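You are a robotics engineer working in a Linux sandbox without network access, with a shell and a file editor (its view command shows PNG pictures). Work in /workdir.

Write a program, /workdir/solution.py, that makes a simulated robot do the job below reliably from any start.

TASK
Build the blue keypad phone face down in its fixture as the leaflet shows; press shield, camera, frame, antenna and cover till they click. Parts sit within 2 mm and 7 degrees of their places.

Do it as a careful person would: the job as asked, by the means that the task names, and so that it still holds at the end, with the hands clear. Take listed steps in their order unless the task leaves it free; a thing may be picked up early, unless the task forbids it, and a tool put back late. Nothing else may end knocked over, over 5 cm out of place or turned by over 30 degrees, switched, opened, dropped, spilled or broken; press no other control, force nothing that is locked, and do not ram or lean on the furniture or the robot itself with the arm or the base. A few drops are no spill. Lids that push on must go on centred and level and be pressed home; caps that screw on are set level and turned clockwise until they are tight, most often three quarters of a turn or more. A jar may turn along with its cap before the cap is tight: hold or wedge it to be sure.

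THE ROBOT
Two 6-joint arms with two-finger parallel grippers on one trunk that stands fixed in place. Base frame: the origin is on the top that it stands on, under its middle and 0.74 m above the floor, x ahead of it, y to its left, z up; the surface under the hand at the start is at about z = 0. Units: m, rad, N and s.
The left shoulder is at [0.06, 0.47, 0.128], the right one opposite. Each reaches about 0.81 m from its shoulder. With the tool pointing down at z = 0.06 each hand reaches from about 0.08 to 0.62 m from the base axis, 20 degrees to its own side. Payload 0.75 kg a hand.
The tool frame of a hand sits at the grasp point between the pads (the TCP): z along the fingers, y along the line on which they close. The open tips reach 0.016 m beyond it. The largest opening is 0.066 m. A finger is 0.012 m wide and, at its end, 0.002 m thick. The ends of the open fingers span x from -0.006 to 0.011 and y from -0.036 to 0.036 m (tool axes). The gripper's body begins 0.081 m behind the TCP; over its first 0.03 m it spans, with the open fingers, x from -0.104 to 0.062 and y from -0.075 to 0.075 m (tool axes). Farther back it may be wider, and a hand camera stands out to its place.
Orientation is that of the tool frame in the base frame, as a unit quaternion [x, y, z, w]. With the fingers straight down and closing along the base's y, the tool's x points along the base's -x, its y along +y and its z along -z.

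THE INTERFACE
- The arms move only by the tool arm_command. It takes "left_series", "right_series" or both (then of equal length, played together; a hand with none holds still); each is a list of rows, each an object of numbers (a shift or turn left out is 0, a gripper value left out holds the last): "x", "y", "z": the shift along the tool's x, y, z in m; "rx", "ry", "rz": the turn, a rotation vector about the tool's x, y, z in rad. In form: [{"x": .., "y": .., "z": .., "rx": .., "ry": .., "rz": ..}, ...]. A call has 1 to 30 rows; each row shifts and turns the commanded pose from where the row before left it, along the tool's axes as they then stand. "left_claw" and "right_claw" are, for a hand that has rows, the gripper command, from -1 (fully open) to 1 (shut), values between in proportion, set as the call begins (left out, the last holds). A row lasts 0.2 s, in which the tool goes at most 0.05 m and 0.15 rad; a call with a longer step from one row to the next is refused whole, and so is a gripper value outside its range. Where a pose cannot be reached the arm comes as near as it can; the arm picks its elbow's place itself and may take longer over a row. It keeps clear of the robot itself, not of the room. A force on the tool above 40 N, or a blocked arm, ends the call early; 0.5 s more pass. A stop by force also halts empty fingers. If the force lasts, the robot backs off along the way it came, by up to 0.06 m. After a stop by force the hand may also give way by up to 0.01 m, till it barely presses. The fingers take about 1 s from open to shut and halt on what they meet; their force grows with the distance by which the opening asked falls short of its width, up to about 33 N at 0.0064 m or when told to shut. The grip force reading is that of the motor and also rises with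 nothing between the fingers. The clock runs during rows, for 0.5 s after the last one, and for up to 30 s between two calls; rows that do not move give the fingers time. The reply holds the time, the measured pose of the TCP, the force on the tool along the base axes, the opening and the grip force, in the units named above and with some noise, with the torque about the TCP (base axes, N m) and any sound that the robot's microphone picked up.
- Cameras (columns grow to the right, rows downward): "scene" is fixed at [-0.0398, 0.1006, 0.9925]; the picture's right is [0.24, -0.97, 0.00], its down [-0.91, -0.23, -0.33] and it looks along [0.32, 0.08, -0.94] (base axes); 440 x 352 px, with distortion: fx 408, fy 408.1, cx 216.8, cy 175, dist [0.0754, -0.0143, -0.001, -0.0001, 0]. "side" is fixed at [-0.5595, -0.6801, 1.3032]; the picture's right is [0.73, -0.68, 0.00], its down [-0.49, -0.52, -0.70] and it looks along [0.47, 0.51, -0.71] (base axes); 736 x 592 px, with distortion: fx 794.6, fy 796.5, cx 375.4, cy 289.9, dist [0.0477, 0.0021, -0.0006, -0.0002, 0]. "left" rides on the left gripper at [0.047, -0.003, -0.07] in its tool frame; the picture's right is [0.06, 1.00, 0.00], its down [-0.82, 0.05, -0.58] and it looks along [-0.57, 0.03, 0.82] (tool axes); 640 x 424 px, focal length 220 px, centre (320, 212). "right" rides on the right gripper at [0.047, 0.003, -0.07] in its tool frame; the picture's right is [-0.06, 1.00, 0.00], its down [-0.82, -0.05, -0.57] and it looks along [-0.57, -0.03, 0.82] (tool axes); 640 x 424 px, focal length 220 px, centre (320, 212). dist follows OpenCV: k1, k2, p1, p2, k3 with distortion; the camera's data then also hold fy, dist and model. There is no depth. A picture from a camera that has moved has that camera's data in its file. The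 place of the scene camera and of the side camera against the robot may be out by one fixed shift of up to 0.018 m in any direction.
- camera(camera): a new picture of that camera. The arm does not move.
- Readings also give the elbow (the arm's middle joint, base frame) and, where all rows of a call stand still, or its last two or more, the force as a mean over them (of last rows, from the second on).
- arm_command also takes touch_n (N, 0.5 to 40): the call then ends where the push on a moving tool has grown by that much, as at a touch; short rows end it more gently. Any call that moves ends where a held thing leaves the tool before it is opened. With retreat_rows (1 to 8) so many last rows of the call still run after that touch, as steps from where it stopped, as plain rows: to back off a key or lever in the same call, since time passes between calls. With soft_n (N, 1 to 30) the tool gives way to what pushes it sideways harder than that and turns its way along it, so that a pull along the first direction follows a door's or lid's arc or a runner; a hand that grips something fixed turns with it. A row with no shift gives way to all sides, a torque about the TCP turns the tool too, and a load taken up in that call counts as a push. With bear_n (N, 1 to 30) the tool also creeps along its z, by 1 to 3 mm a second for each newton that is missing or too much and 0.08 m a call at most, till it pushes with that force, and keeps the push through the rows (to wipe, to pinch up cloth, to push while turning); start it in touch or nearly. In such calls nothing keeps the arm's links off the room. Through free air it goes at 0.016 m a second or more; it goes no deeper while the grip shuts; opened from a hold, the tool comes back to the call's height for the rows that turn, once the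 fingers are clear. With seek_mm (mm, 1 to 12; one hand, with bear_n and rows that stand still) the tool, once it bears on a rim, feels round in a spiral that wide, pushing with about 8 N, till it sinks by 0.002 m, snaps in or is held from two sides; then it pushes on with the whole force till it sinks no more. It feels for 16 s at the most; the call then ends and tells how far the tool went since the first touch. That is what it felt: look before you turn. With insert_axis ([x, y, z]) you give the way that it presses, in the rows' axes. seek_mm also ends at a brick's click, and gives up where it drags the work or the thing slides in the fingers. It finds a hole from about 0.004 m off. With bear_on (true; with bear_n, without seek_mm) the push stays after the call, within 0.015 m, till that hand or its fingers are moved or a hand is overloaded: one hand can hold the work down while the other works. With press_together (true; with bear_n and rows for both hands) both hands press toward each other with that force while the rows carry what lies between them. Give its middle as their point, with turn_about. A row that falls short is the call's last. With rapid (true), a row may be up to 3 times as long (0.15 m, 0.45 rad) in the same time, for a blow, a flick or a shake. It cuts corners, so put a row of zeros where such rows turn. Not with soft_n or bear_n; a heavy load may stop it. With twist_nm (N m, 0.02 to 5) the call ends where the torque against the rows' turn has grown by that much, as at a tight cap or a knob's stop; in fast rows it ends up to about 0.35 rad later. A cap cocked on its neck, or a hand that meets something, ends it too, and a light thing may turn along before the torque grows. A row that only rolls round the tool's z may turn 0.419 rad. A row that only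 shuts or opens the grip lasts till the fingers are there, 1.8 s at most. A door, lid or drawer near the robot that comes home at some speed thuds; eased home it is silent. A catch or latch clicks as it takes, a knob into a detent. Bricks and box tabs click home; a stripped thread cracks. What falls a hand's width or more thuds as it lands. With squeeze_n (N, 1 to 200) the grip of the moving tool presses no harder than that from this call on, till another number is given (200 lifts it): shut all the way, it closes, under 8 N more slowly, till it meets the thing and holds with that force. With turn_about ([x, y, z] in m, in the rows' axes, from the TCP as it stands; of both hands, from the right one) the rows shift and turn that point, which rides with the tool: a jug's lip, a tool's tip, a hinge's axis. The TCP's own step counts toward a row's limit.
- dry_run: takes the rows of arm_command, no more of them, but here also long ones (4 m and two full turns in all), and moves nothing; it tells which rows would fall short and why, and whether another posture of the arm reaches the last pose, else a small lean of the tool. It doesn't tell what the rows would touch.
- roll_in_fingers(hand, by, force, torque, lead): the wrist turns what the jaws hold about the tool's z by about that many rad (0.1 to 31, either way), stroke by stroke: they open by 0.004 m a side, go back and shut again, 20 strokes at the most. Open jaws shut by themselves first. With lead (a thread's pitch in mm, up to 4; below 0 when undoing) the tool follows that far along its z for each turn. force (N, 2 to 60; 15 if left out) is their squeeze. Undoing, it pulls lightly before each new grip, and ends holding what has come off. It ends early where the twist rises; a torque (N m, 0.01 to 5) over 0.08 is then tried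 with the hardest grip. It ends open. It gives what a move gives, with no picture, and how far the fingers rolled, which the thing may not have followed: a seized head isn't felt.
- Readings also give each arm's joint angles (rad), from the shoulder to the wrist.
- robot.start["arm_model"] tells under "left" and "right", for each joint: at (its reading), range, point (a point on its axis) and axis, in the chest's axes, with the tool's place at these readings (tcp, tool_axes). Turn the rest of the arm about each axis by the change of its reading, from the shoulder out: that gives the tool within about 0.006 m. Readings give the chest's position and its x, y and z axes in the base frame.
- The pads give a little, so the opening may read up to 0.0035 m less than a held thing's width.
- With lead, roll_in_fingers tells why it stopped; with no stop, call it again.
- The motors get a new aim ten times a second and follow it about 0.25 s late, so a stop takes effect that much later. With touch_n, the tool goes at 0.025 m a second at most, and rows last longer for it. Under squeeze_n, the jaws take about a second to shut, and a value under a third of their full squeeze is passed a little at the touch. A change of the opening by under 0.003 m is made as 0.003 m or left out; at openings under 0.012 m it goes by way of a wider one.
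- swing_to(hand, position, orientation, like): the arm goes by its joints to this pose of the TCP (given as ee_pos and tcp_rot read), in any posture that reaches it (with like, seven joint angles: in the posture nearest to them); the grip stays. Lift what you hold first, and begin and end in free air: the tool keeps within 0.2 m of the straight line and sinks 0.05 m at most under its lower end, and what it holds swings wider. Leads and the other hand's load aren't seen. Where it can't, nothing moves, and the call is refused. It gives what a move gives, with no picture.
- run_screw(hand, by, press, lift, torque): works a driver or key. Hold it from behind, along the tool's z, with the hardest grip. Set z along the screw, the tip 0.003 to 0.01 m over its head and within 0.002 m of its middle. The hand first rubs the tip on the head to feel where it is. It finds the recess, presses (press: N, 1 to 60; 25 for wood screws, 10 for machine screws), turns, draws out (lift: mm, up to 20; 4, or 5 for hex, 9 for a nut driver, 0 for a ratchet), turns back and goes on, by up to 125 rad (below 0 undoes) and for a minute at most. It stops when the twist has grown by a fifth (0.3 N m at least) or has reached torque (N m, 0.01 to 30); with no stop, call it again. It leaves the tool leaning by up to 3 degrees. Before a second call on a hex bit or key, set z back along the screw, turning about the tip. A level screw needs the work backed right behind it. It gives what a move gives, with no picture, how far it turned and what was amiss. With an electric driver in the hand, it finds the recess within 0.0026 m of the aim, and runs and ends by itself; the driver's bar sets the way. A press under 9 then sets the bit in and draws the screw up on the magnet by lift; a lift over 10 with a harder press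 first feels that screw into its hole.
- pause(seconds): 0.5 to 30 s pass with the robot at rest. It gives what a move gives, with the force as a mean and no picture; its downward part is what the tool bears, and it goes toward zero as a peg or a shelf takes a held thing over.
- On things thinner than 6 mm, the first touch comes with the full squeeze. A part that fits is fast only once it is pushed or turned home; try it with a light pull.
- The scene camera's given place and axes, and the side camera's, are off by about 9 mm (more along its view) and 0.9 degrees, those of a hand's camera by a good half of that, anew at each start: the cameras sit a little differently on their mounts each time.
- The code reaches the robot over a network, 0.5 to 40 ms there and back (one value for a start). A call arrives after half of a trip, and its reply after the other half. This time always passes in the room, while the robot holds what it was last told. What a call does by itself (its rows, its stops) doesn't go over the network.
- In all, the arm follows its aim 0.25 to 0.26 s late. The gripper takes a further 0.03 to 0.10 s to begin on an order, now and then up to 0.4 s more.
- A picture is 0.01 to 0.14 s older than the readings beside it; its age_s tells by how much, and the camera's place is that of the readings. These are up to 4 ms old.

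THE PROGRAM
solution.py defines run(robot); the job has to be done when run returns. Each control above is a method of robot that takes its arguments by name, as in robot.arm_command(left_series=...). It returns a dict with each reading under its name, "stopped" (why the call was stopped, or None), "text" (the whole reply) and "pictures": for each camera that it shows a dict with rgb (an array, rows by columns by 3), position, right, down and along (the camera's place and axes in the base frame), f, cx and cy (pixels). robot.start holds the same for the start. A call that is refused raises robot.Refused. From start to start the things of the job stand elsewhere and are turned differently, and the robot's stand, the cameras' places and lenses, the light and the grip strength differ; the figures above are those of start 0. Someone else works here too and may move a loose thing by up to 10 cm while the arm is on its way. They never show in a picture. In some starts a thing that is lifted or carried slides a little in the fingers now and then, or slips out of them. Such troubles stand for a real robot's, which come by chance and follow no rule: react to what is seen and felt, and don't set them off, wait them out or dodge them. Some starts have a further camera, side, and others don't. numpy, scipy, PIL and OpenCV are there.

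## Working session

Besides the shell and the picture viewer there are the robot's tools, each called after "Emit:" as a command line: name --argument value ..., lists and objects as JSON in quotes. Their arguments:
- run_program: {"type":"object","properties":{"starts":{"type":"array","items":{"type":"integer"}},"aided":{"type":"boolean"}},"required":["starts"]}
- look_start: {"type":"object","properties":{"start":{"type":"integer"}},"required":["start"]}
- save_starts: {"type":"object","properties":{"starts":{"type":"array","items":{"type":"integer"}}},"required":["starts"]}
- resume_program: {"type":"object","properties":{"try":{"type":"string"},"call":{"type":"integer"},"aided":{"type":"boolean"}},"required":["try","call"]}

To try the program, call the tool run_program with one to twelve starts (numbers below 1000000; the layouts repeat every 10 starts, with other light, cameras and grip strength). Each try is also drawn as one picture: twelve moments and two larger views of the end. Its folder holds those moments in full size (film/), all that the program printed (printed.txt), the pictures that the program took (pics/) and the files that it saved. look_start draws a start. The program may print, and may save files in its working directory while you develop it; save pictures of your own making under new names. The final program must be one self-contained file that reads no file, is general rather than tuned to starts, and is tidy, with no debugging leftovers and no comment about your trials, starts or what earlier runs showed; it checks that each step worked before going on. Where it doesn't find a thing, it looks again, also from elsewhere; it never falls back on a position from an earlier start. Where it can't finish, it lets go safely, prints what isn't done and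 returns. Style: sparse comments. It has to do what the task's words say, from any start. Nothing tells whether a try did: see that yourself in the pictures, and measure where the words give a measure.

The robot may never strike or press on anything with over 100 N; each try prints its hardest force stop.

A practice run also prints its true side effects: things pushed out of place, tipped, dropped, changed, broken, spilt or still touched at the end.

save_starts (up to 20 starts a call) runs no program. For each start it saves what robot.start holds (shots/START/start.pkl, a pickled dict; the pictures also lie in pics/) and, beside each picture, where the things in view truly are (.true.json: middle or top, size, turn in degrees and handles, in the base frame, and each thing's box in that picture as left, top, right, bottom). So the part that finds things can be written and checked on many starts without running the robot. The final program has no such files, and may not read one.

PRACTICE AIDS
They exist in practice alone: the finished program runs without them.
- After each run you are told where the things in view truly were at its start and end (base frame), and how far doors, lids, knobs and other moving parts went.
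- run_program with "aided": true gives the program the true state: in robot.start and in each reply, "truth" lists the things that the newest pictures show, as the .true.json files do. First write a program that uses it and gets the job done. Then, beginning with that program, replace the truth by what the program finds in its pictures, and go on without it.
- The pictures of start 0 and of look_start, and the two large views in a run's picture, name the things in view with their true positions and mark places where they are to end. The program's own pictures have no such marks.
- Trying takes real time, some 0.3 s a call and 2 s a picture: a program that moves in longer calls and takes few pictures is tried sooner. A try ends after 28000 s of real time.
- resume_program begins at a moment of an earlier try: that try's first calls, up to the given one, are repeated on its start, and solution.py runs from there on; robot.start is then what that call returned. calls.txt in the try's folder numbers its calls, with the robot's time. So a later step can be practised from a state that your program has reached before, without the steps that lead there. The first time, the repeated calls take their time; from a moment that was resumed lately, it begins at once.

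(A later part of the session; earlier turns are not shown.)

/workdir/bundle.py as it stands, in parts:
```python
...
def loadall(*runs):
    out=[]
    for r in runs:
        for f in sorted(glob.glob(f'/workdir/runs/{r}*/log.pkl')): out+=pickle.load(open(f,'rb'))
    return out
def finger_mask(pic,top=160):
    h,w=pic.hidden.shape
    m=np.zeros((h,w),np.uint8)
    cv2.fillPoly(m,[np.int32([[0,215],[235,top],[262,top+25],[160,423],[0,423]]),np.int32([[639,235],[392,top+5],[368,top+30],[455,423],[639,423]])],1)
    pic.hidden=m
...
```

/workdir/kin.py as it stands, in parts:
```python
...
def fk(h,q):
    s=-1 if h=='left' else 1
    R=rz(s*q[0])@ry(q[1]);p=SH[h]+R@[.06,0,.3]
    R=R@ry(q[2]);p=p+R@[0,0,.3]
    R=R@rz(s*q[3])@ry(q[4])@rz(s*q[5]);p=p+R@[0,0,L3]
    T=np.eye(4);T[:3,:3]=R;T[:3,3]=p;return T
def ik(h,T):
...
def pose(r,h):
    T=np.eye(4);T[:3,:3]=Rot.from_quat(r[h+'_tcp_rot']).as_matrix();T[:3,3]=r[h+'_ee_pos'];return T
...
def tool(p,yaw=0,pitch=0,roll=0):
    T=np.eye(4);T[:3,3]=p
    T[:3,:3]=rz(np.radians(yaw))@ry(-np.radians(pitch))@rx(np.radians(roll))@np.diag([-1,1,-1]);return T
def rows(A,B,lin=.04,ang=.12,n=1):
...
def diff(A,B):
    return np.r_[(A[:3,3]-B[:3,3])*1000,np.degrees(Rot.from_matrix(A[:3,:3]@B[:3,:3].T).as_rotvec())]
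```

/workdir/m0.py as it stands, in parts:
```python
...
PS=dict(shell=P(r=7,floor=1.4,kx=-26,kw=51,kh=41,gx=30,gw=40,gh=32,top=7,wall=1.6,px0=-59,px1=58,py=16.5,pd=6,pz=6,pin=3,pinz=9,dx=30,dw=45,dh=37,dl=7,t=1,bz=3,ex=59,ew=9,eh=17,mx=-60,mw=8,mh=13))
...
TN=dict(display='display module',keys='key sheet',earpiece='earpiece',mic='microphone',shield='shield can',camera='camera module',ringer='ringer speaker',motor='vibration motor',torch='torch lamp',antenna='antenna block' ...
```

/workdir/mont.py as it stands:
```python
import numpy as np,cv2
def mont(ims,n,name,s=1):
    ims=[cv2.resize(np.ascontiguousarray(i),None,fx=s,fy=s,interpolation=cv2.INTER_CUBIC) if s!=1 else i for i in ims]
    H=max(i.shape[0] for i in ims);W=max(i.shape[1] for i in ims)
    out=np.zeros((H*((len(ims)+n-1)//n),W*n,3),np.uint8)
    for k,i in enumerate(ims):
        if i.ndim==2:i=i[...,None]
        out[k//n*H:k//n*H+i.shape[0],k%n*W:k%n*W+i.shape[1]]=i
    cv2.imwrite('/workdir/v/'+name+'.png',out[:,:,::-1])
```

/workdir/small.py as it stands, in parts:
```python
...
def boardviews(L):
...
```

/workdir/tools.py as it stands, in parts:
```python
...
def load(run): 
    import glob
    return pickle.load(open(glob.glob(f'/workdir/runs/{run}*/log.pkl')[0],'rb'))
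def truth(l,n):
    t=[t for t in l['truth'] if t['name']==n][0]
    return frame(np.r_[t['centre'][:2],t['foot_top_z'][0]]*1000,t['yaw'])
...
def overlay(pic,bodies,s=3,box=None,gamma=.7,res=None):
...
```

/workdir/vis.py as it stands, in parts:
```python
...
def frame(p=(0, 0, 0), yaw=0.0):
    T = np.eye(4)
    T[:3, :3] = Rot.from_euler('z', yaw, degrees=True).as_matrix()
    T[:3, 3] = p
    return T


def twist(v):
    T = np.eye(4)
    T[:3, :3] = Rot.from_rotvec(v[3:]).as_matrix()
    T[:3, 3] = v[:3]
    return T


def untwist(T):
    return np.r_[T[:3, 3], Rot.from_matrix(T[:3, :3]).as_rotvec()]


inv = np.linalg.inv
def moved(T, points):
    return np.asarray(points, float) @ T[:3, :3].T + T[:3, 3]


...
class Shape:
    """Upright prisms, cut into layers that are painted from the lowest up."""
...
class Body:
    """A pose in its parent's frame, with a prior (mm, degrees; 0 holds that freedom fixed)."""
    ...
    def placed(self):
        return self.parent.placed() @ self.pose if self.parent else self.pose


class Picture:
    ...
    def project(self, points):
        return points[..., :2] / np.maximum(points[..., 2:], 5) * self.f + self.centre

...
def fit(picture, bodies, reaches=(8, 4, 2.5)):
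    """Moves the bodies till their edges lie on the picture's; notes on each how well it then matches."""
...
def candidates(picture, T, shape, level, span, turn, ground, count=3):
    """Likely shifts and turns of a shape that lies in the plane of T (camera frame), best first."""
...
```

View /workdir/v/a.png

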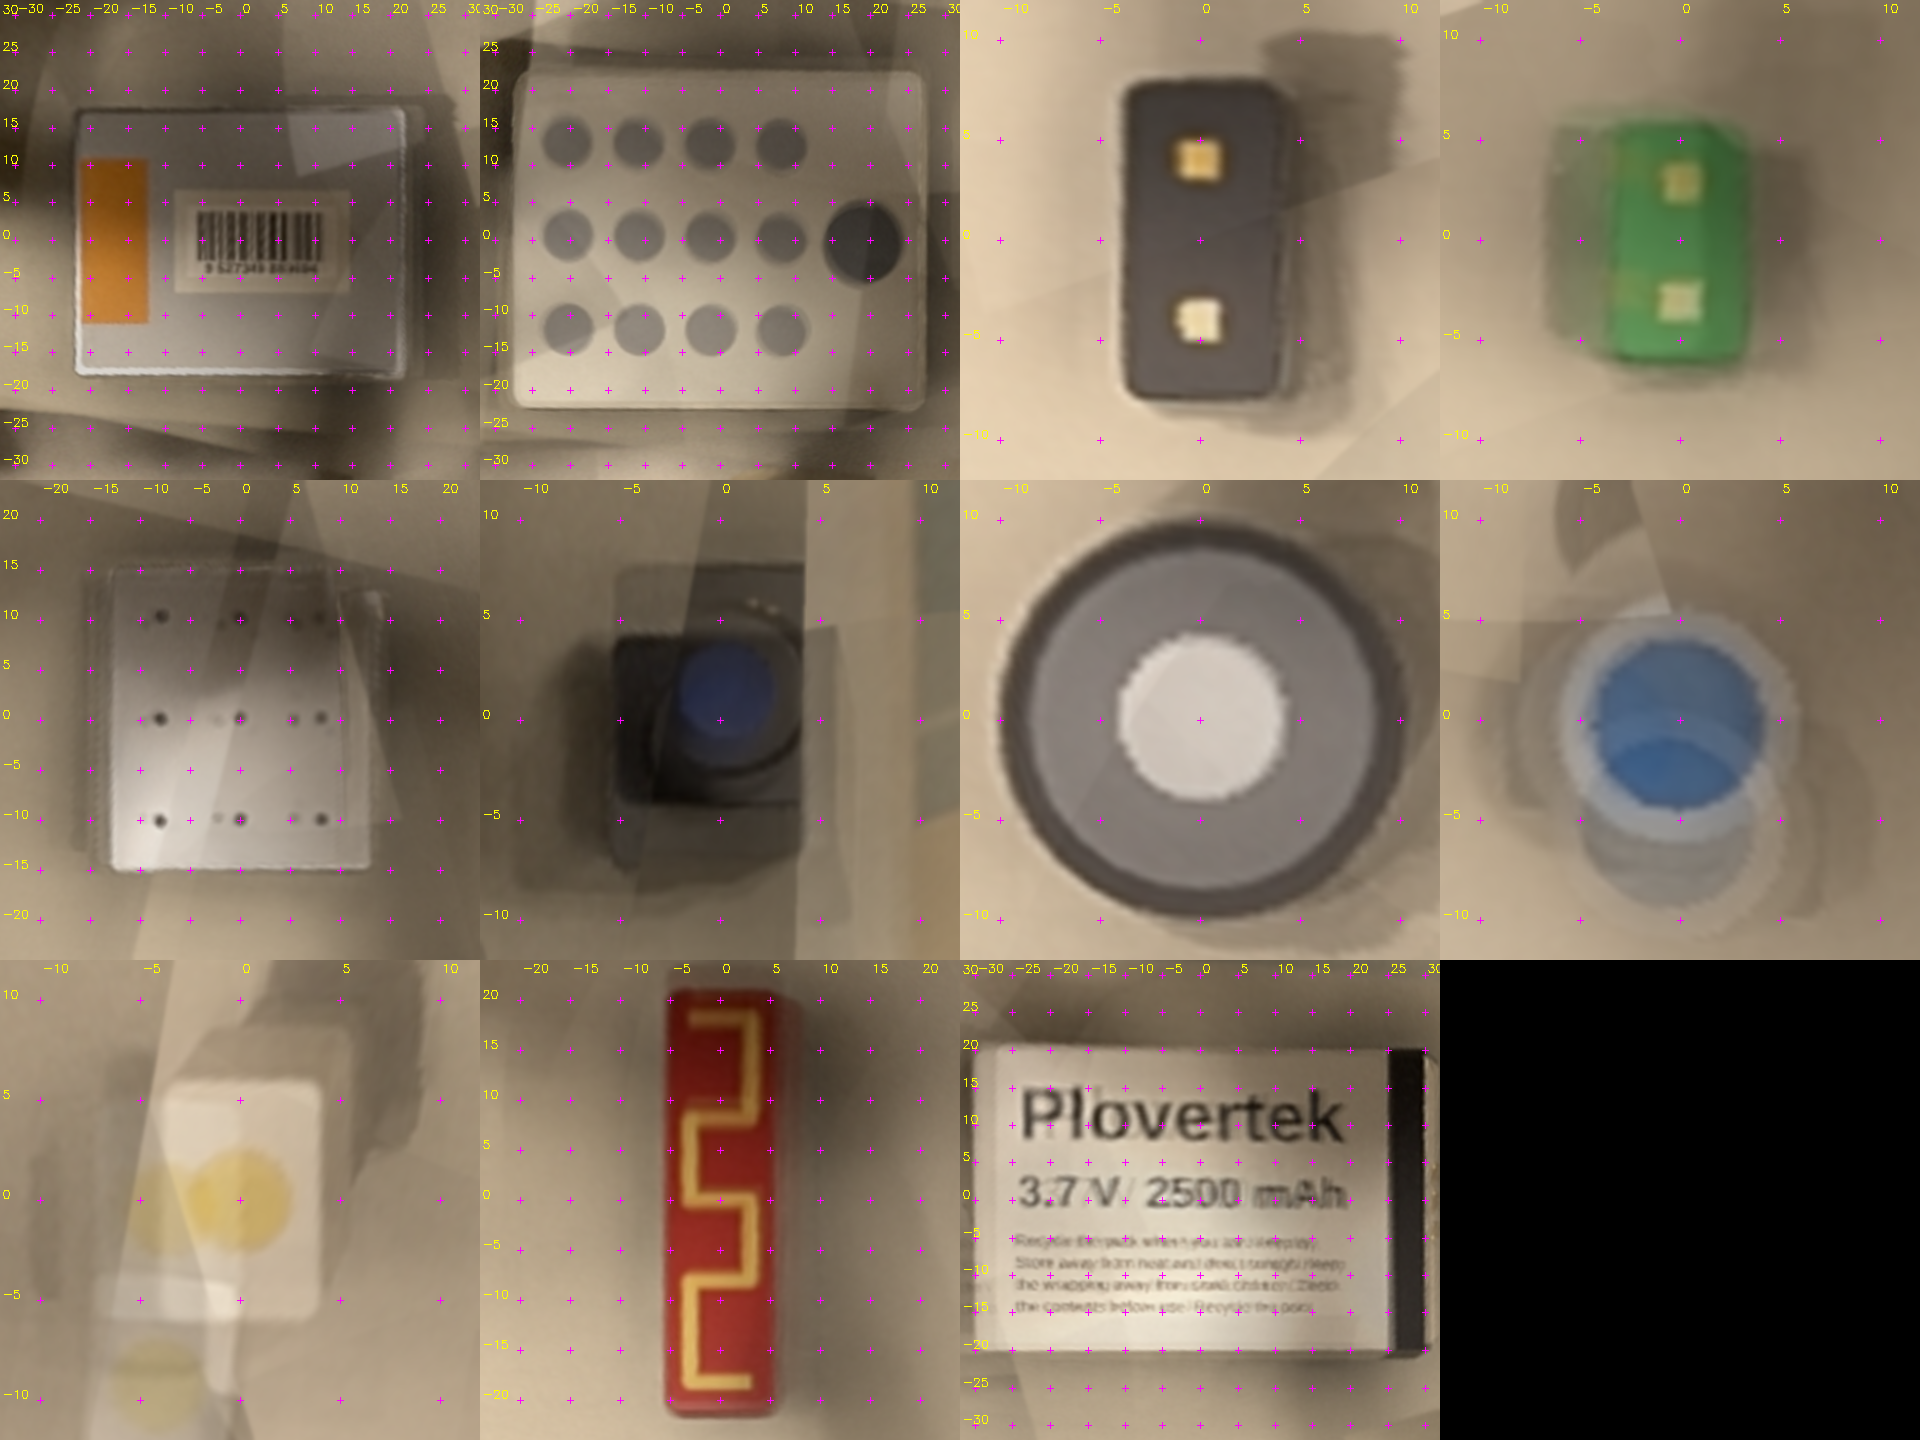

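```bash
cd /workdir; cat > t2.py <<'E'
from small import *
L=[l for l in loadall('003') if l['hand']=='right']
V=boardviews([L[i] for i in(1,2,7,9,12,13)])
mont([overlay(p,list(bs.values()),2,(0,0,640,300)) for p,b,bs in V],2,'a',.75)
E
time python3 t2.py
```

```text
real	0m3.180s
user	0m3.331s
sys	0m0.128s
```

View /workdir/v/a.png

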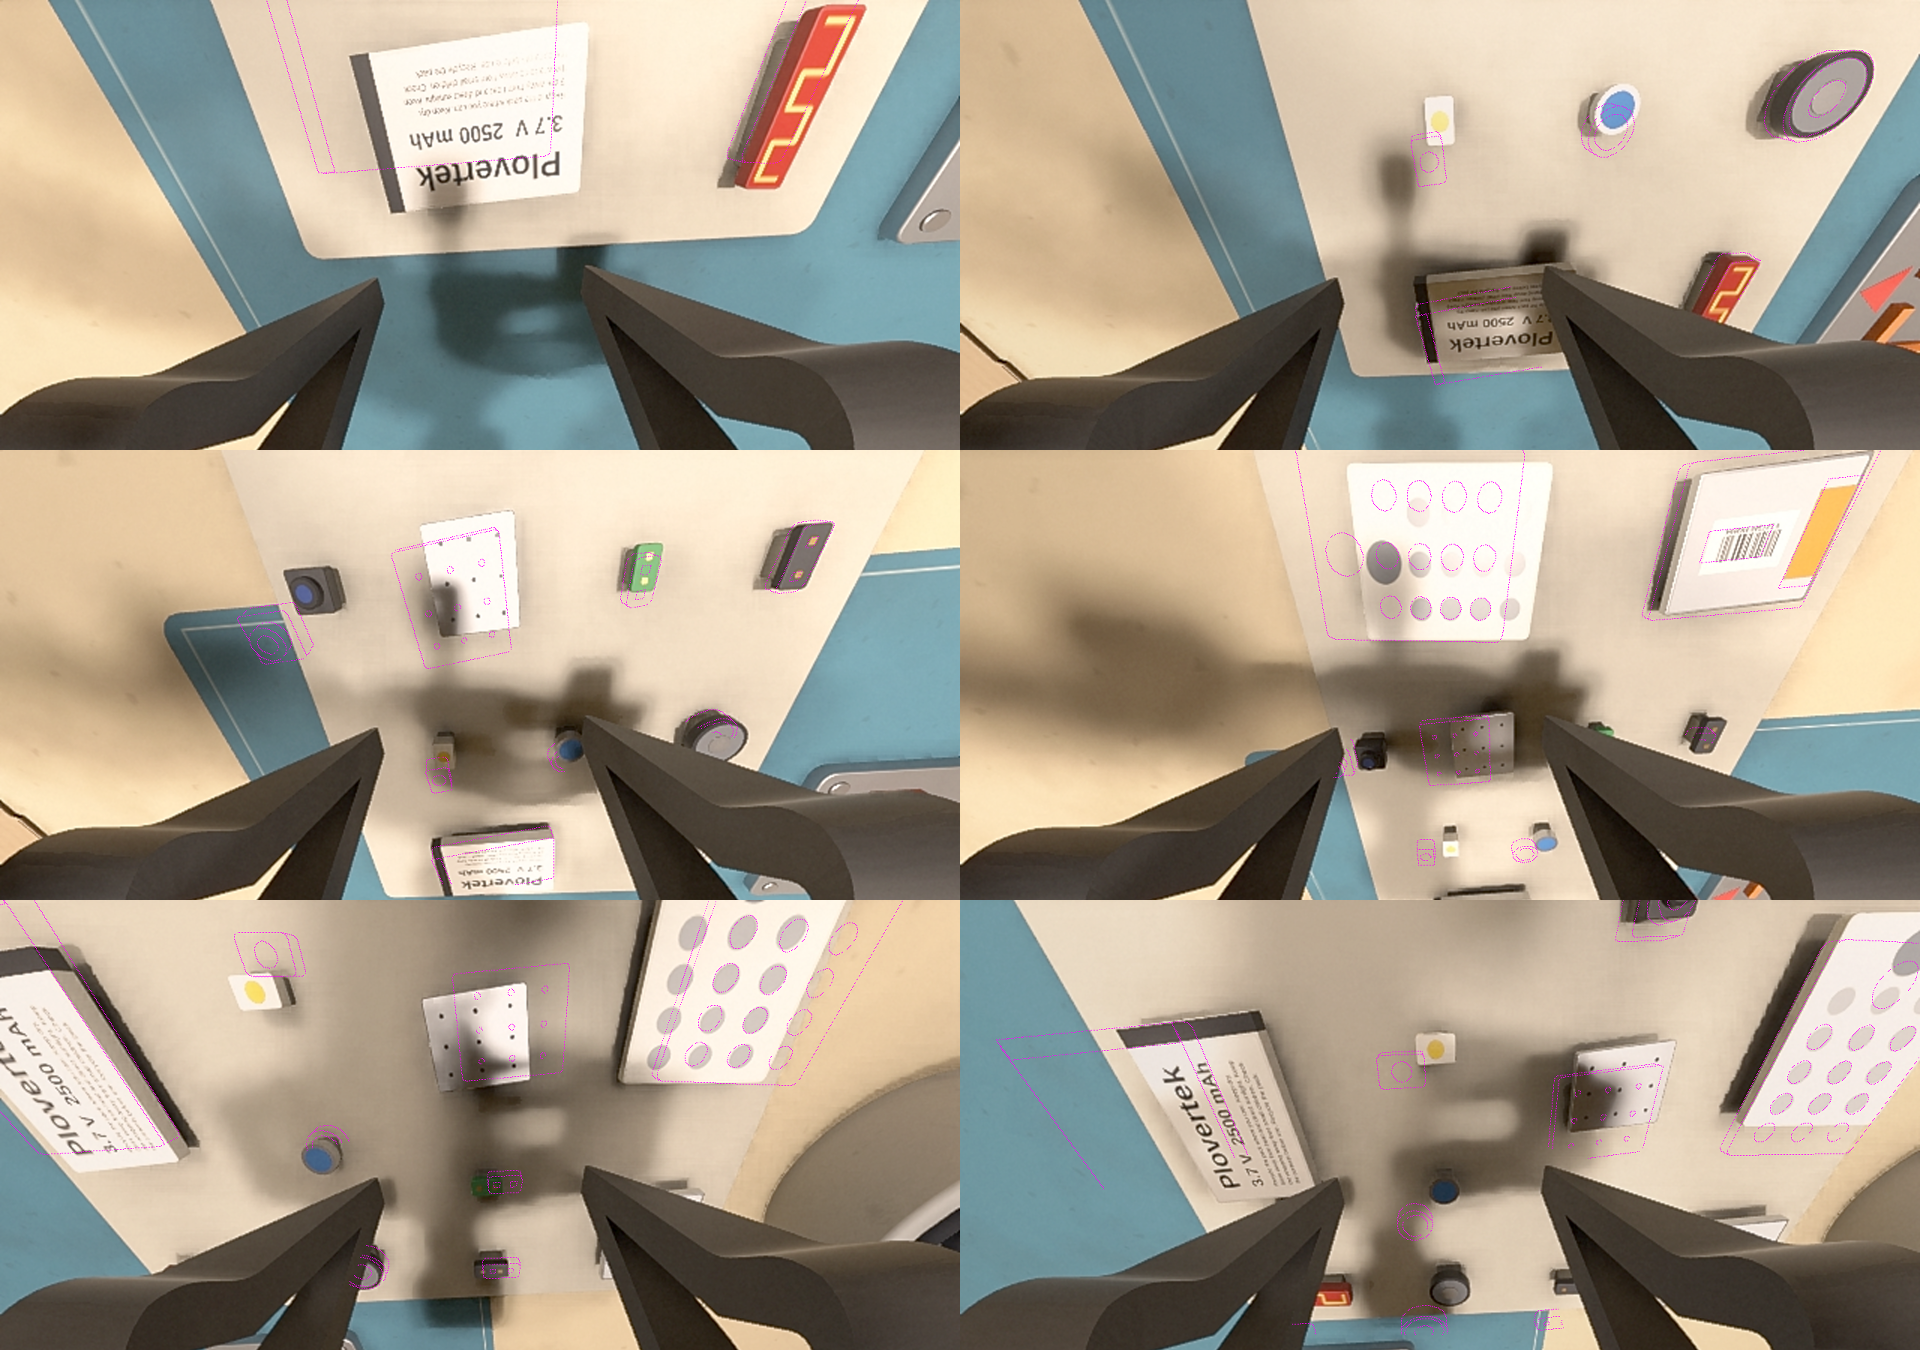

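```bash
cd /workdir; cat > t3.py <<'E'
from bundle import *
import m0
out={}
for run,nmax in(('003',99),('007_start2',99),('007_start3',99),('004',99)):
    L=loadall(run);M=[]
    for k,l in enumerate(L):
        if l['hand']!='left': continue
        pic=Picture(l['pic']);finger_mask(pic);cam=Body(None,inv(pic.pose))
        for n in('shell','pcb','inner','cover','fixture'):
            if n=='fixture': T=frame((300,168,7),-90);pic.ground=MAT
            else:
                try: T=truth(l,TN[n]);pic.ground=CREAM
                except IndexError: continue
            c=moved(inv(pic.pose)@T,[[0,0,0]]);u,v=pic.project(c)[0]
            if not(100<u<540 and -30<v<190 and 0<c[0,2]<190): continue
            S=Shape(getattr(m0,n)(PS[n]));best=None
            for sc,D in candidates(pic,cam.pose@T,S,S.high[:,2].max()*.7,25,8,pic.ground):
                b=Body(cam,T@D,(6,6,8,4,4,4),S);r=fit(pic,[b],(10,7,5,4,2.5,2.5))
                if r is not None and b.seen>250 and (best is None or b.match>best[0].match): best=(b,r)
            if best and best[0].match>(.48 if n in('shell','fixture') else .62):
                b,r=best;M.append(dict(k=k,n=n,C=b.placed(),H=r['H']/np.outer(b.sigma,b.sigma),r=l['r'],cam=pic.pose,T=T,match=b.match,tag=l['tag']))
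    out[run]=M;print(run,len(M))
pickle.dump(out,open('M.pkl','wb'))
E
time python3 t3.py
cat > t4.py <<'E'
from tools import *
import kin
from scipy.optimize import least_squares
D=pickle.load(open('M.pkl','rb'))
def mm(T): T=T.copy();T[:3,3]*=1000;return T
for run,M in D.items():
    if run=='004': continue
    names=sorted({m['n'] for m in M});T0={m['n']:m['T'] for m in M}
    for m in M:
        P=kin.pose(m['r'],'left');m['q']=kin.ik('left',P);m['X']=inv(mm(P))@m['cam'];m['W']=np.linalg.cholesky(m['H']).T
    X0=M[0]['X']
    def tq(q):
        a=q[1];b=a+q[2];return np.array([0,np.sin(a+.2)+.5*np.sin(b),np.sin(b),0,0,0])
    for model in('X','X+dq','X+dq+flex'):
        def res(x,raw=False):
            o=[]
            for m in M:
                q=m['q']+(np.r_[0,x[6:10],0]/1000 if 'dq' in model else 0)+(np.r_[0,x[10:12],0,0,0]/1000*tq(m['q']) if 'flex' in model else 0)
                C=mm(kin.fk('left',q))@X0@twist(x[:6]*np.r_[1,1,1,.01,.01,.01])
                i=12+3*names.index(m['n']) ;G=x[-3:]
                T=twist(np.r_[0,0,G[0],G[1]/1000,G[2]/1000,0])@T0[m['n']]@frame((x[i],x[i+1],0),x[i+2])
                e=untwist(inv(m['C'])@inv(C)@T)
                o.append(e*[1,1,1,57.3,57.3,57.3] if raw else e*[2,2,1.5,100,100,400])
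            return np.array(o) if raw else np.r_[np.ravel(o),x*.01]
        s=least_squares(res,np.zeros(12+3*len(names)+3),loss='soft_l1')
        e=res(s.x,True);print(run,model,'rms',np.sqrt((e**2).mean(0)),'med',np.median(abs(e),0)*1.48,'\n   X',s.x[:6],'dq',s.x[6:12],'G',s.x[-3:])
E
python3 t4.py
```

```text
003 30
007_start2 32
007_start3 29
004 91
003 X rms [0.6  0.58 1.14 0.97 0.88 0.13] med [0.54 0.6  1.35 0.44 0.99 0.08] 
   X [  4.37  27.82 -47.24  -2.11  -1.46   4.34] dq [ 0. -0.  0.  0. -0.  0.] G [59.9  -1.45 10.6 ]
003 X+dq rms [0.11 0.48 0.33 0.86 0.16 0.13] med [0.11 0.16 0.25 0.17 0.12 0.07] 
   X [ 5.42 -1.07 -3.16 -0.05 -2.14  2.96] dq [ 10.84  -1.3   -2.2  -37.52   0.    -0.  ] G [ 3.66 -4.   10.53]
003 X+dq+flex rms [0.1  0.48 0.33 0.86 0.16 0.13] med [0.12 0.16 0.27 0.19 0.14 0.07] 
   X [ 5.42  0.35 -5.28 -0.08 -2.13  2.96] dq [ 10.33   6.33  -2.44 -33.75   2.11 -12.85] G [ 6.78 -3.24 11.62]
007_start2 X rms [1.58 1.69 2.42 1.79 0.87 0.27] med [1.47 0.56 2.71 1.4  0.74 0.13] 
   X [-12.55  -8.4   13.27   0.72   5.72  -6.19] dq [-0. -0.  0. -0.  0.  0.] G [-13.36 -15.44 -22.51]
007_start2 X+dq rms [0.49 1.45 1.62 1.33 0.49 0.23] med [0.26 0.31 0.32 0.26 0.21 0.1 ] 
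   X [-12.2   -2.6    4.93  -0.14   5.64  -8.17] dq [  8.91   5.47 -17.59  33.75  -0.     0.  ] G [-1.12 -2.66  7.65]
007_start2 X+dq+flex rms [0.49 1.45 1.62 1.33 0.49 0.23] med [0.25 0.27 0.34 0.28 0.21 0.1 ] 
   X [-12.2   -2.38   4.65  -0.13   5.65  -8.17] dq [  5.     9.01 -17.57  35.85   2.79  -4.73] G [-0.13 -2.74  7.36]
007_start3 X rms [0.7  0.55 1.05 0.77 0.36 0.1 ] med [0.64 0.32 0.87 0.64 0.45 0.08] 
   X [-2.96 -3.72  0.88  1.32  2.08 -3.32] dq [-0. -0.  0. -0. -0. -0.] G [-4.11  0.06 -4.7 ]
007_start3 X+dq rms [0.29 0.45 0.63 0.61 0.24 0.09] med [0.11 0.21 0.26 0.22 0.19 0.06] 
   X [-2.25 -2.54 -1.33  0.88  1.32 -2.35] dq [-4.74  9.43 12.38  4.15  0.   -0.  ] G [-0.32 -2.16 -0.1 ]
007_start3 X+dq+flex rms [0.26 0.45 0.64 0.6  0.25 0.09] med [0.11 0.16 0.25 0.2  0.19 0.07] 
   X [-2.23 -2.71 -1.11  0.88  1.29 -2.31] dq [-0.19  3.14 12.52  2.02 -3.22  7.96] G [-1.29 -1.92  0.44]
real	0m41.297s
user	0m41.545s
sys	0m0.172s
```

```bash
cd /workdir; cat > t5.py <<'E'
from tools import *
import kin
D=pickle.load(open('M.pkl','rb'))
def mm(T): T=T.copy();T[:3,3]*=1000;return T
M=[m for m in D['004'] if m['n']=='pcb']
x=np.array([5.42,-1.07,-3.16,-0.05,-2.14,2.96]);dq=np.r_[0,10.84,-1.3,-2.2,-37.52,0]/1000
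P=kin.pose(M[0]['r'],'left');X=inv(mm(P))@M[0]['cam']@twist(x*np.r_[1,1,1,.01,.01,.01]);T0=None
for m in M:
    q=kin.ik('left',kin.pose(m['r'],'left'))
    T=mm(kin.fk('left',q+dq))@X@m['C']
    if T0 is None: T0=T;q0=q
    print(m['tag'],(q-q0)*1000,untwist(inv(T0)@T)*[1,1,1,57.3,57.3,57.3])
E
python3 t5.py | head -70
```

```text
j0_25 [0. 0. 0. 0. 0. 0.] [-0.  0.  0.  0. -0. -0.]
j0_35 [15.81  0.96  0.61 -1.99 -3.86  4.17] [ 0.07 -0.09 -0.11 -0.25  0.16  0.11]
j0_-5 [-17.09  -0.35   3.24  -1.83  -5.34   2.44] [ 0.04 -0.14 -0.06  0.42 -0.1   0.16]
j0_-30 [-40.31   2.21   0.84  -1.     0.7    1.53] [ 0.07 -0.16 -0.19  0.01 -0.07  0.1 ]
j0_-35 [-43.71   1.49   2.04  -1.55   2.17   1.26] [-0.05 -0.25 -0.23  0.1  -0.05  0.03]
j1_25 [-16.04  21.43   1.96  -3.5   -1.52   4.53] [ 0.16 -0.03 -0.1   0.16 -0.05  0.09]
j1_35 [-19.09  29.99   3.26  -0.45  -4.69  -1.79] [-0.09  0.14  0.02  0.39 -0.12  0.06]
j1_-5 [-18.56   6.25   2.98  -2.12  -1.48   1.14] [ 0.02  0.03 -0.18  0.16 -0.13  0.1 ]
j1_-30 [-18.52 -15.95   2.69  -4.88   4.09   2.62] [-0.08  0.08 -0.25  0.09 -0.12  0.11]
j1_-35 [-16.86 -24.1    2.68  -4.09   0.11   3.82] [ 0.22 -0.1  -0.06  0.6  -0.05  0.05]
j2_25 [-18.29  -3.15  23.05   1.    -5.43  -0.34] [-0.07  0.12 -0.15  0.3   0.    0.1 ]
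j2_35 [-17.52  -1.14  32.79   0.42   3.24   0.78] [ 0.02  0.01 -0.24  0.12 -0.05  0.12]
j2_-5 [-16.59  -0.83   7.42  -4.48   0.72   0.1 ] [ 0.16  0.17 -0.19  0.16 -0.03  0.06]
j2_-30 [-17.08   0.31 -20.29  -2.69   3.    -1.56] [ 0.03  0.03 -0.08  0.13  0.1  -0.  ]
j2_-35 [-17.42   0.17 -24.07  -1.59   3.01  -2.53] [-0.05 -0.08 -0.23  0.33 -0.13  0.01]
j3_25 [-16.75  -1.15  -0.15  37.91  -0.     1.22] [-0.16  0.14  0.02  0.11 -0.04  0.16]
j3_35 [-14.35   0.98   1.81  48.65  -6.31   1.67] [ 0.2  -0.13 -0.26  0.21 -0.    0.17]
j3_-5 [-15.38   0.58   2.22   0.05  -2.85  -1.3 ] [ 0.14  0.01 -0.23  0.4  -0.16  0.08]
j3_-30 [-15.72  -0.8    2.71 -40.25  -1.09   3.08] [ 0.19 -0.09  0.17  0.15 -0.16  0.14]
j3_-35 [-15.07   0.5    2.83 -50.88  -0.29   4.21] [-0.02 -0.11 -0.12 -0.03  0.    0.13]
j4_25 [-14.42   3.57   3.02  -2.19  29.84   5.18] [ 0.16  0.01 -0.17  0.24  0.02  0.14]
j4_35 [-14.72   2.93   3.34  -3.42  44.26   5.5 ] [-0.11  0.11 -0.1   0.34 -0.04  0.1 ]
j4_-5 [-16.27   3.88   1.9   -2.37  -6.26   2.05] [ 0.    0.12 -0.05  0.29 -0.11  0.12]
j4_-30 [-14.78   4.74   2.02  -0.57 -41.72  -0.18] [ 0.07 -0.2  -0.04  0.3  -0.    0.  ]
j4_-35 [-17.26   3.84   2.86   1.71 -49.52  -2.46] [-0.21 -0.13  0.09  0.42 -0.04  0.09]
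j5_25 [-14.05   4.38   2.99  -2.99  -5.75  30.23] [-0.01 -0.3  -0.35  0.22 -0.06  0.1 ]
j5_35 [-16.7    4.9    2.4   -1.08  -3.29  42.09] [-0.02  0.11 -0.26  0.28 -0.09  0.02]
j5_-5 [-15.93   3.44   3.19  -2.91  -5.16   2.69] [ 0.09  0.1  -0.03  0.26 -0.08  0.1 ]
j5_-30 [-16.02   3.43   3.6   -2.14   0.57 -34.74] [ 0.05 -0.23 -0.11  0.19 -0.01  0.11]
j5_-35 [-17.39   4.34   2.2   -1.58  -0.94 -47.71] [-0.16  0.11  0.01  0.26  0.1   0.01]
```

```bash
cd /workdir; cat > t1.py <<'E'
from bundle import *
L=loadall('004')
for i,l in enumerate(L):
    if not l['tag'].startswith('j'): print(i,l['tag'],l['hand'],l['r']['left_gripper_width'],l['r']['right_gripper_width'])
E
python3 t1.py
```

```text
0 open-1 left 0.0661 0.0661
1 open-1 right 0.0661 0.0661
2 open-0.5 left 0.0501 0.0501
3 open0 left 0.033 0.033
4 open0 right 0.033 0.033
5 open0.5 left 0.016 0.0171
6 open0.7 left 0.0101 0.0101
7 open0.8 left 0.0056 0.0067
8 open0.9 left 0.0025 0.0028
9 open1 left 0.0 0.0
10 open1 right 0.0 0.0
11 open-1 left 0.0655 0.0661
12 open-1 right 0.0655 0.0661
13 finger right 0.0655 0.0661
14 finger right 0.0655 0.0661
15 finger right 0.0655 0.0661
16 finger right 0.0655 0.0661
```

```bash
cd /workdir; cat > t1.py <<'E'
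from bundle import *
L=loadall('004')
mont([u8(L[i]['pic']['rgb'],.5) for i in (0,3,5,9,13,14,15,16)],2,'a',1.4)
E
python3 t1.py
```

```text
(no output)
```

View /workdir/v/a.png

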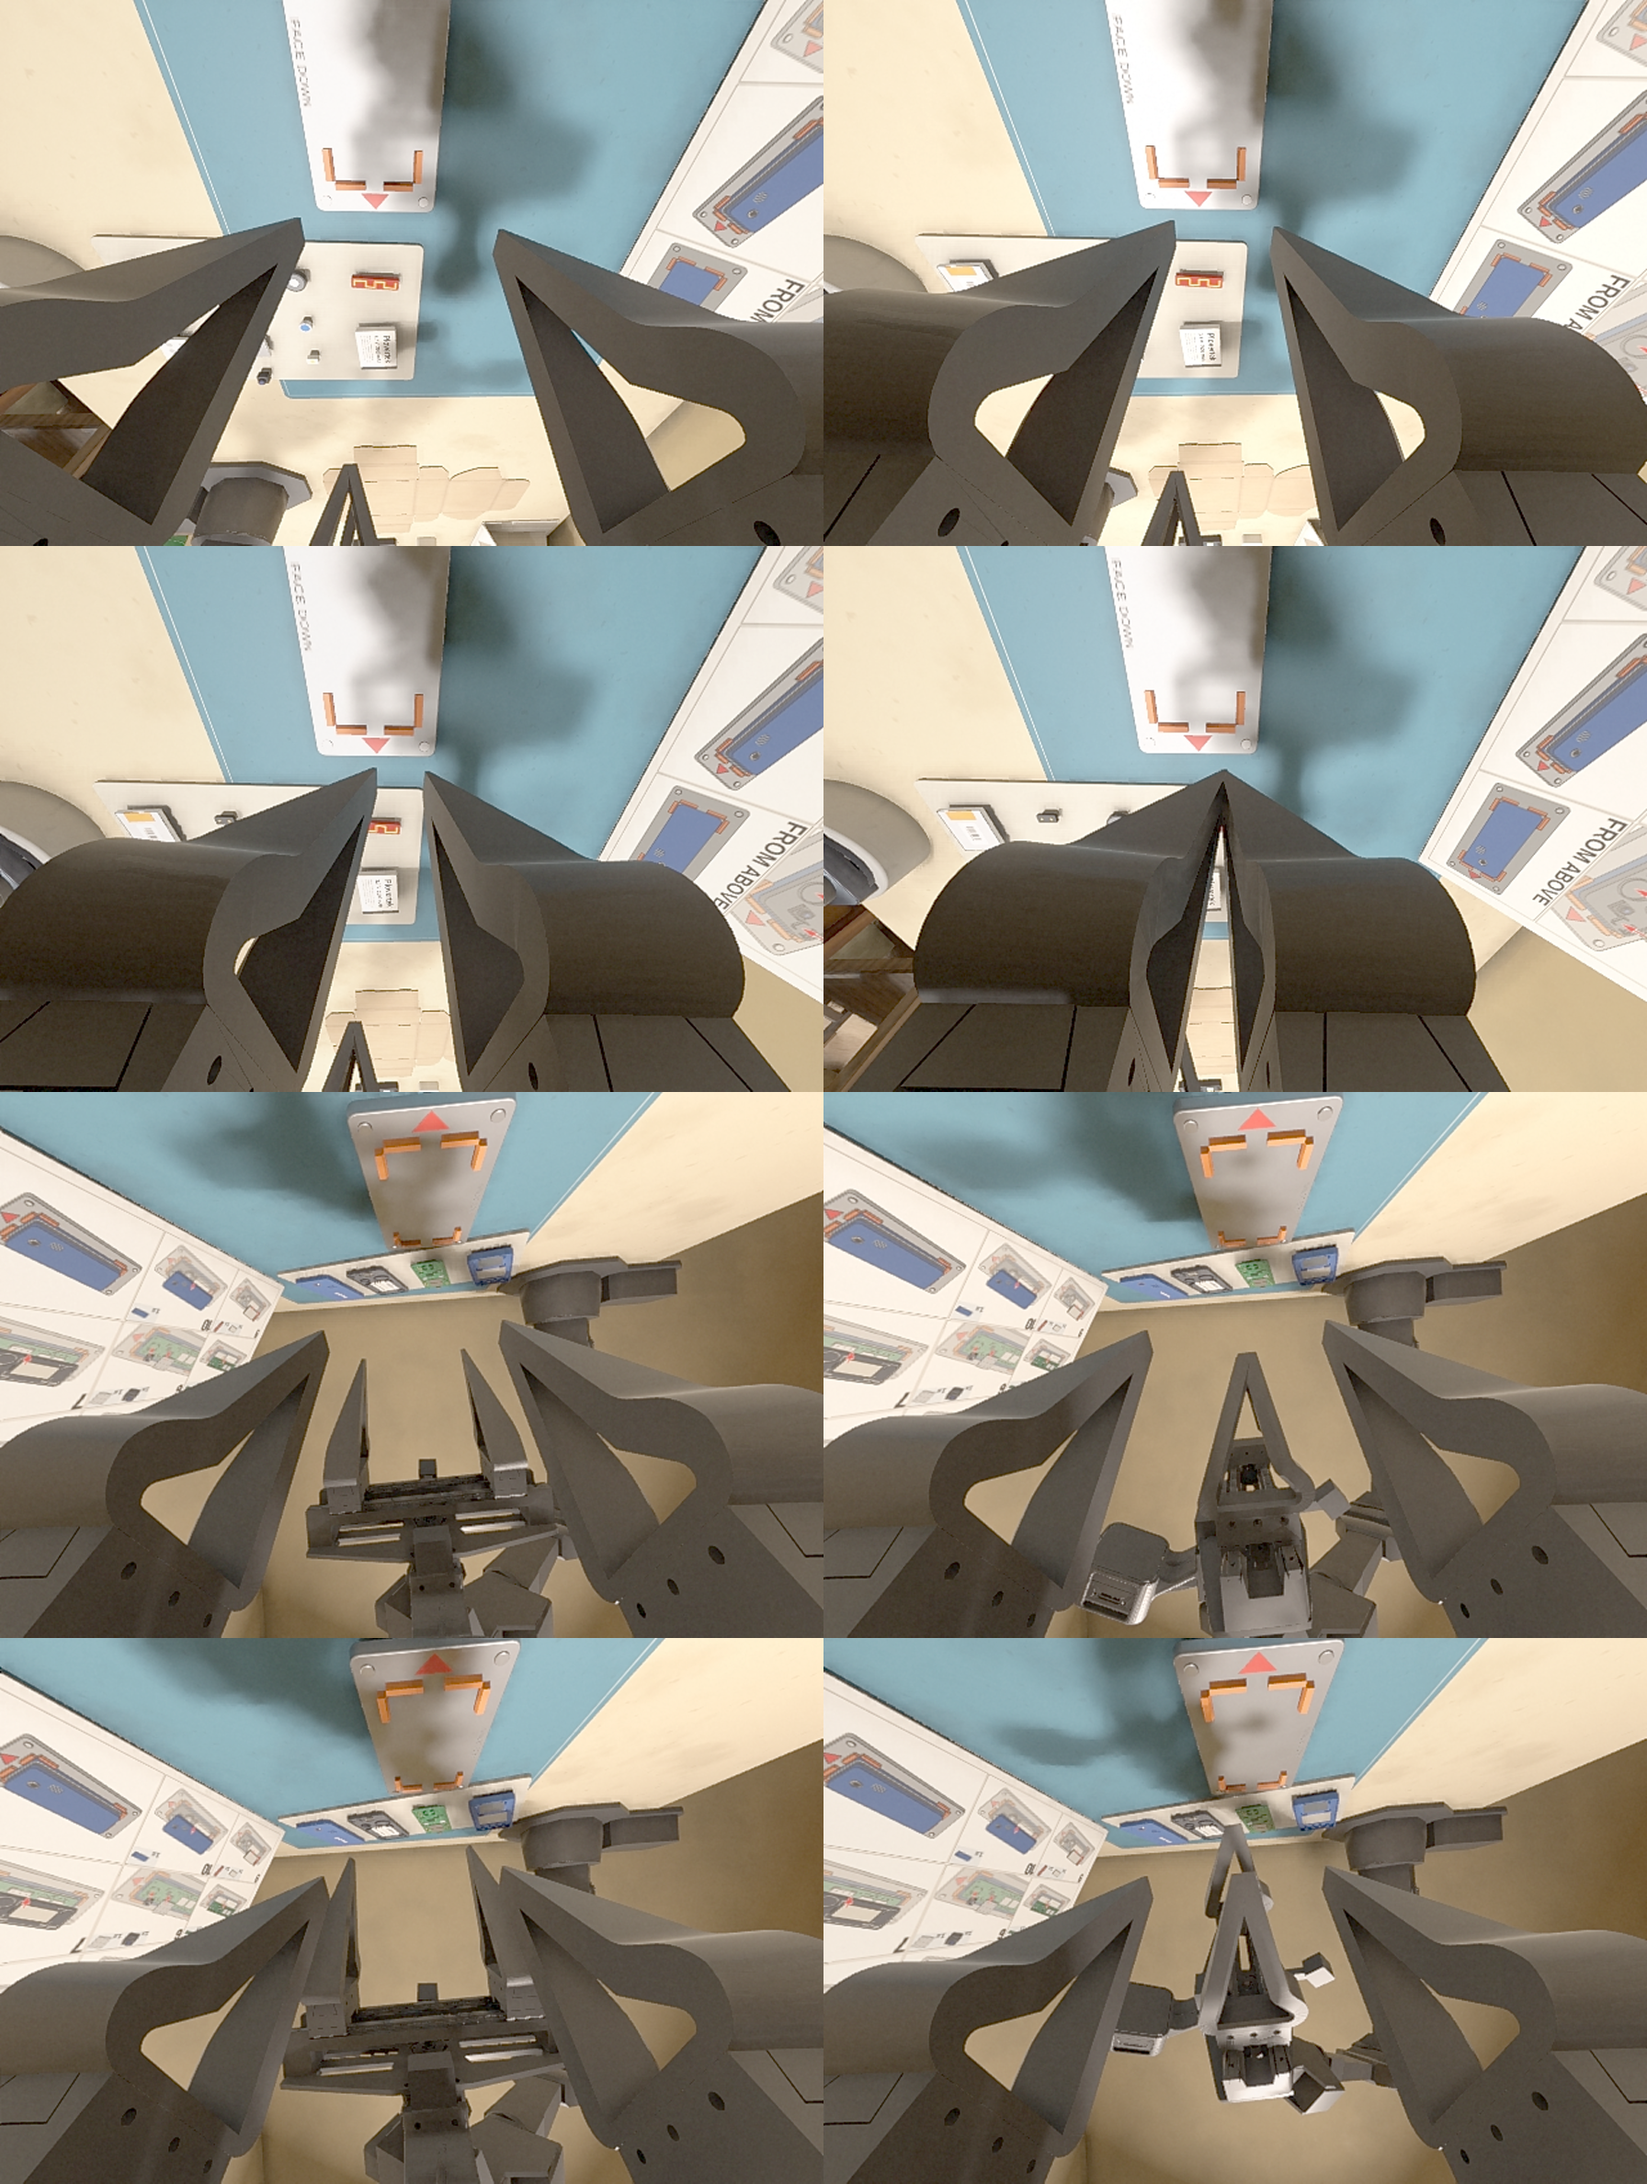

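```bash
cd /workdir; cat > e6.py <<'E'
import pickle
np.set_printoptions(precision=2,suppress=True,linewidth=200)
def run(robot):
    rng=np.random.default_rng(1);log=[]
    h='left';S=dict(cmd=pose(robot.start,h),r=robot.start)
    lo=np.array([-3,-16,-8,-6,-3,-6])/1000.;hi=np.array([3,0,8,6,3,6])/1000.
    def send(path,still,tag,goal):
        R=[]
        for T,n in path: R+=rows(S['cmd'],T,n=n);S['cmd']=T
        r=robot.arm_command(left_series=R+[{}]*still);S['r']=r
        log.append(dict(tag=tag,cmd=ik(h,S['cmd']),goal=goal,r={k:v for k,v in r.items() if k.startswith(h) or k=='time'},n=len(R),still=still))
        assert not r['stopped']
        e=diff(pose(r,h),goal);print(tag,r['time'],e,(ik(h,S['cmd'])-ik(h,pose(r,h)))*1000);return e
    def fine(T,tag,n=1):
        q=ik(h,pose(S['r'],h));g=ik(h,T);d=g-q;c=ik(h,S['cmd'])
        act=np.abs(d)>np.array([.5,.5,.6,1.5,1,3])/1000
        lag=np.where(act,np.where(d>0,hi,lo),np.clip(c-q,.75*lo+.25*hi,.75*hi+.25*lo))
        path=[(fk(h,q+lag),1),(fk(h,np.where(act,g,q)+lag),n)]
        e=send(path if n>1 else path[1:],1,tag,T)
        m=ik(h,S['cmd'])-ik(h,pose(S['r'],h))
        for j in np.nonzero(act)[0]:
            s=.7*(m[j]-lag[j])
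            if d[j]>0: hi[j]+=s;lo[j]+=.4*s
            else: lo[j]+=s;hi[j]+=.4*s
        return e
    robot.arm_command(right_series=rows(pose(robot.start,'right'),tool([.25,-.25,.2],0)))
    for k in range(10):
        T=tool([.31+rng.uniform(-.02,.02),.17+rng.uniform(-.07,.07),.06],-90)
        U=T.copy();U[2,3]+=.03
        send([(U,1),(T,2)],1,'coarse',T)
        for step,n in((0,1),(.006,3),(.003,2)):
            T=T.copy();T[2,3]-=step
            for i in range(5):
                e=fine(T,f'fine{step}_{i}',n if i==0 else 1)
                if np.abs(e[:3]).max()<.3: break
        send([],5,'hold',T);send([],5,'hold',T)
        print('lo',lo*1000,'hi',hi*1000)
        U=T.copy();U[2,3]+=.04;U[:2,3]+=rng.uniform(-.06,.06,2);send([(U,1)],0,'away',U)
    pickle.dump(log,open('log.pkl','wb'))
E
cat kin.py e6.py > solution.py
```

```text
(no output)
```

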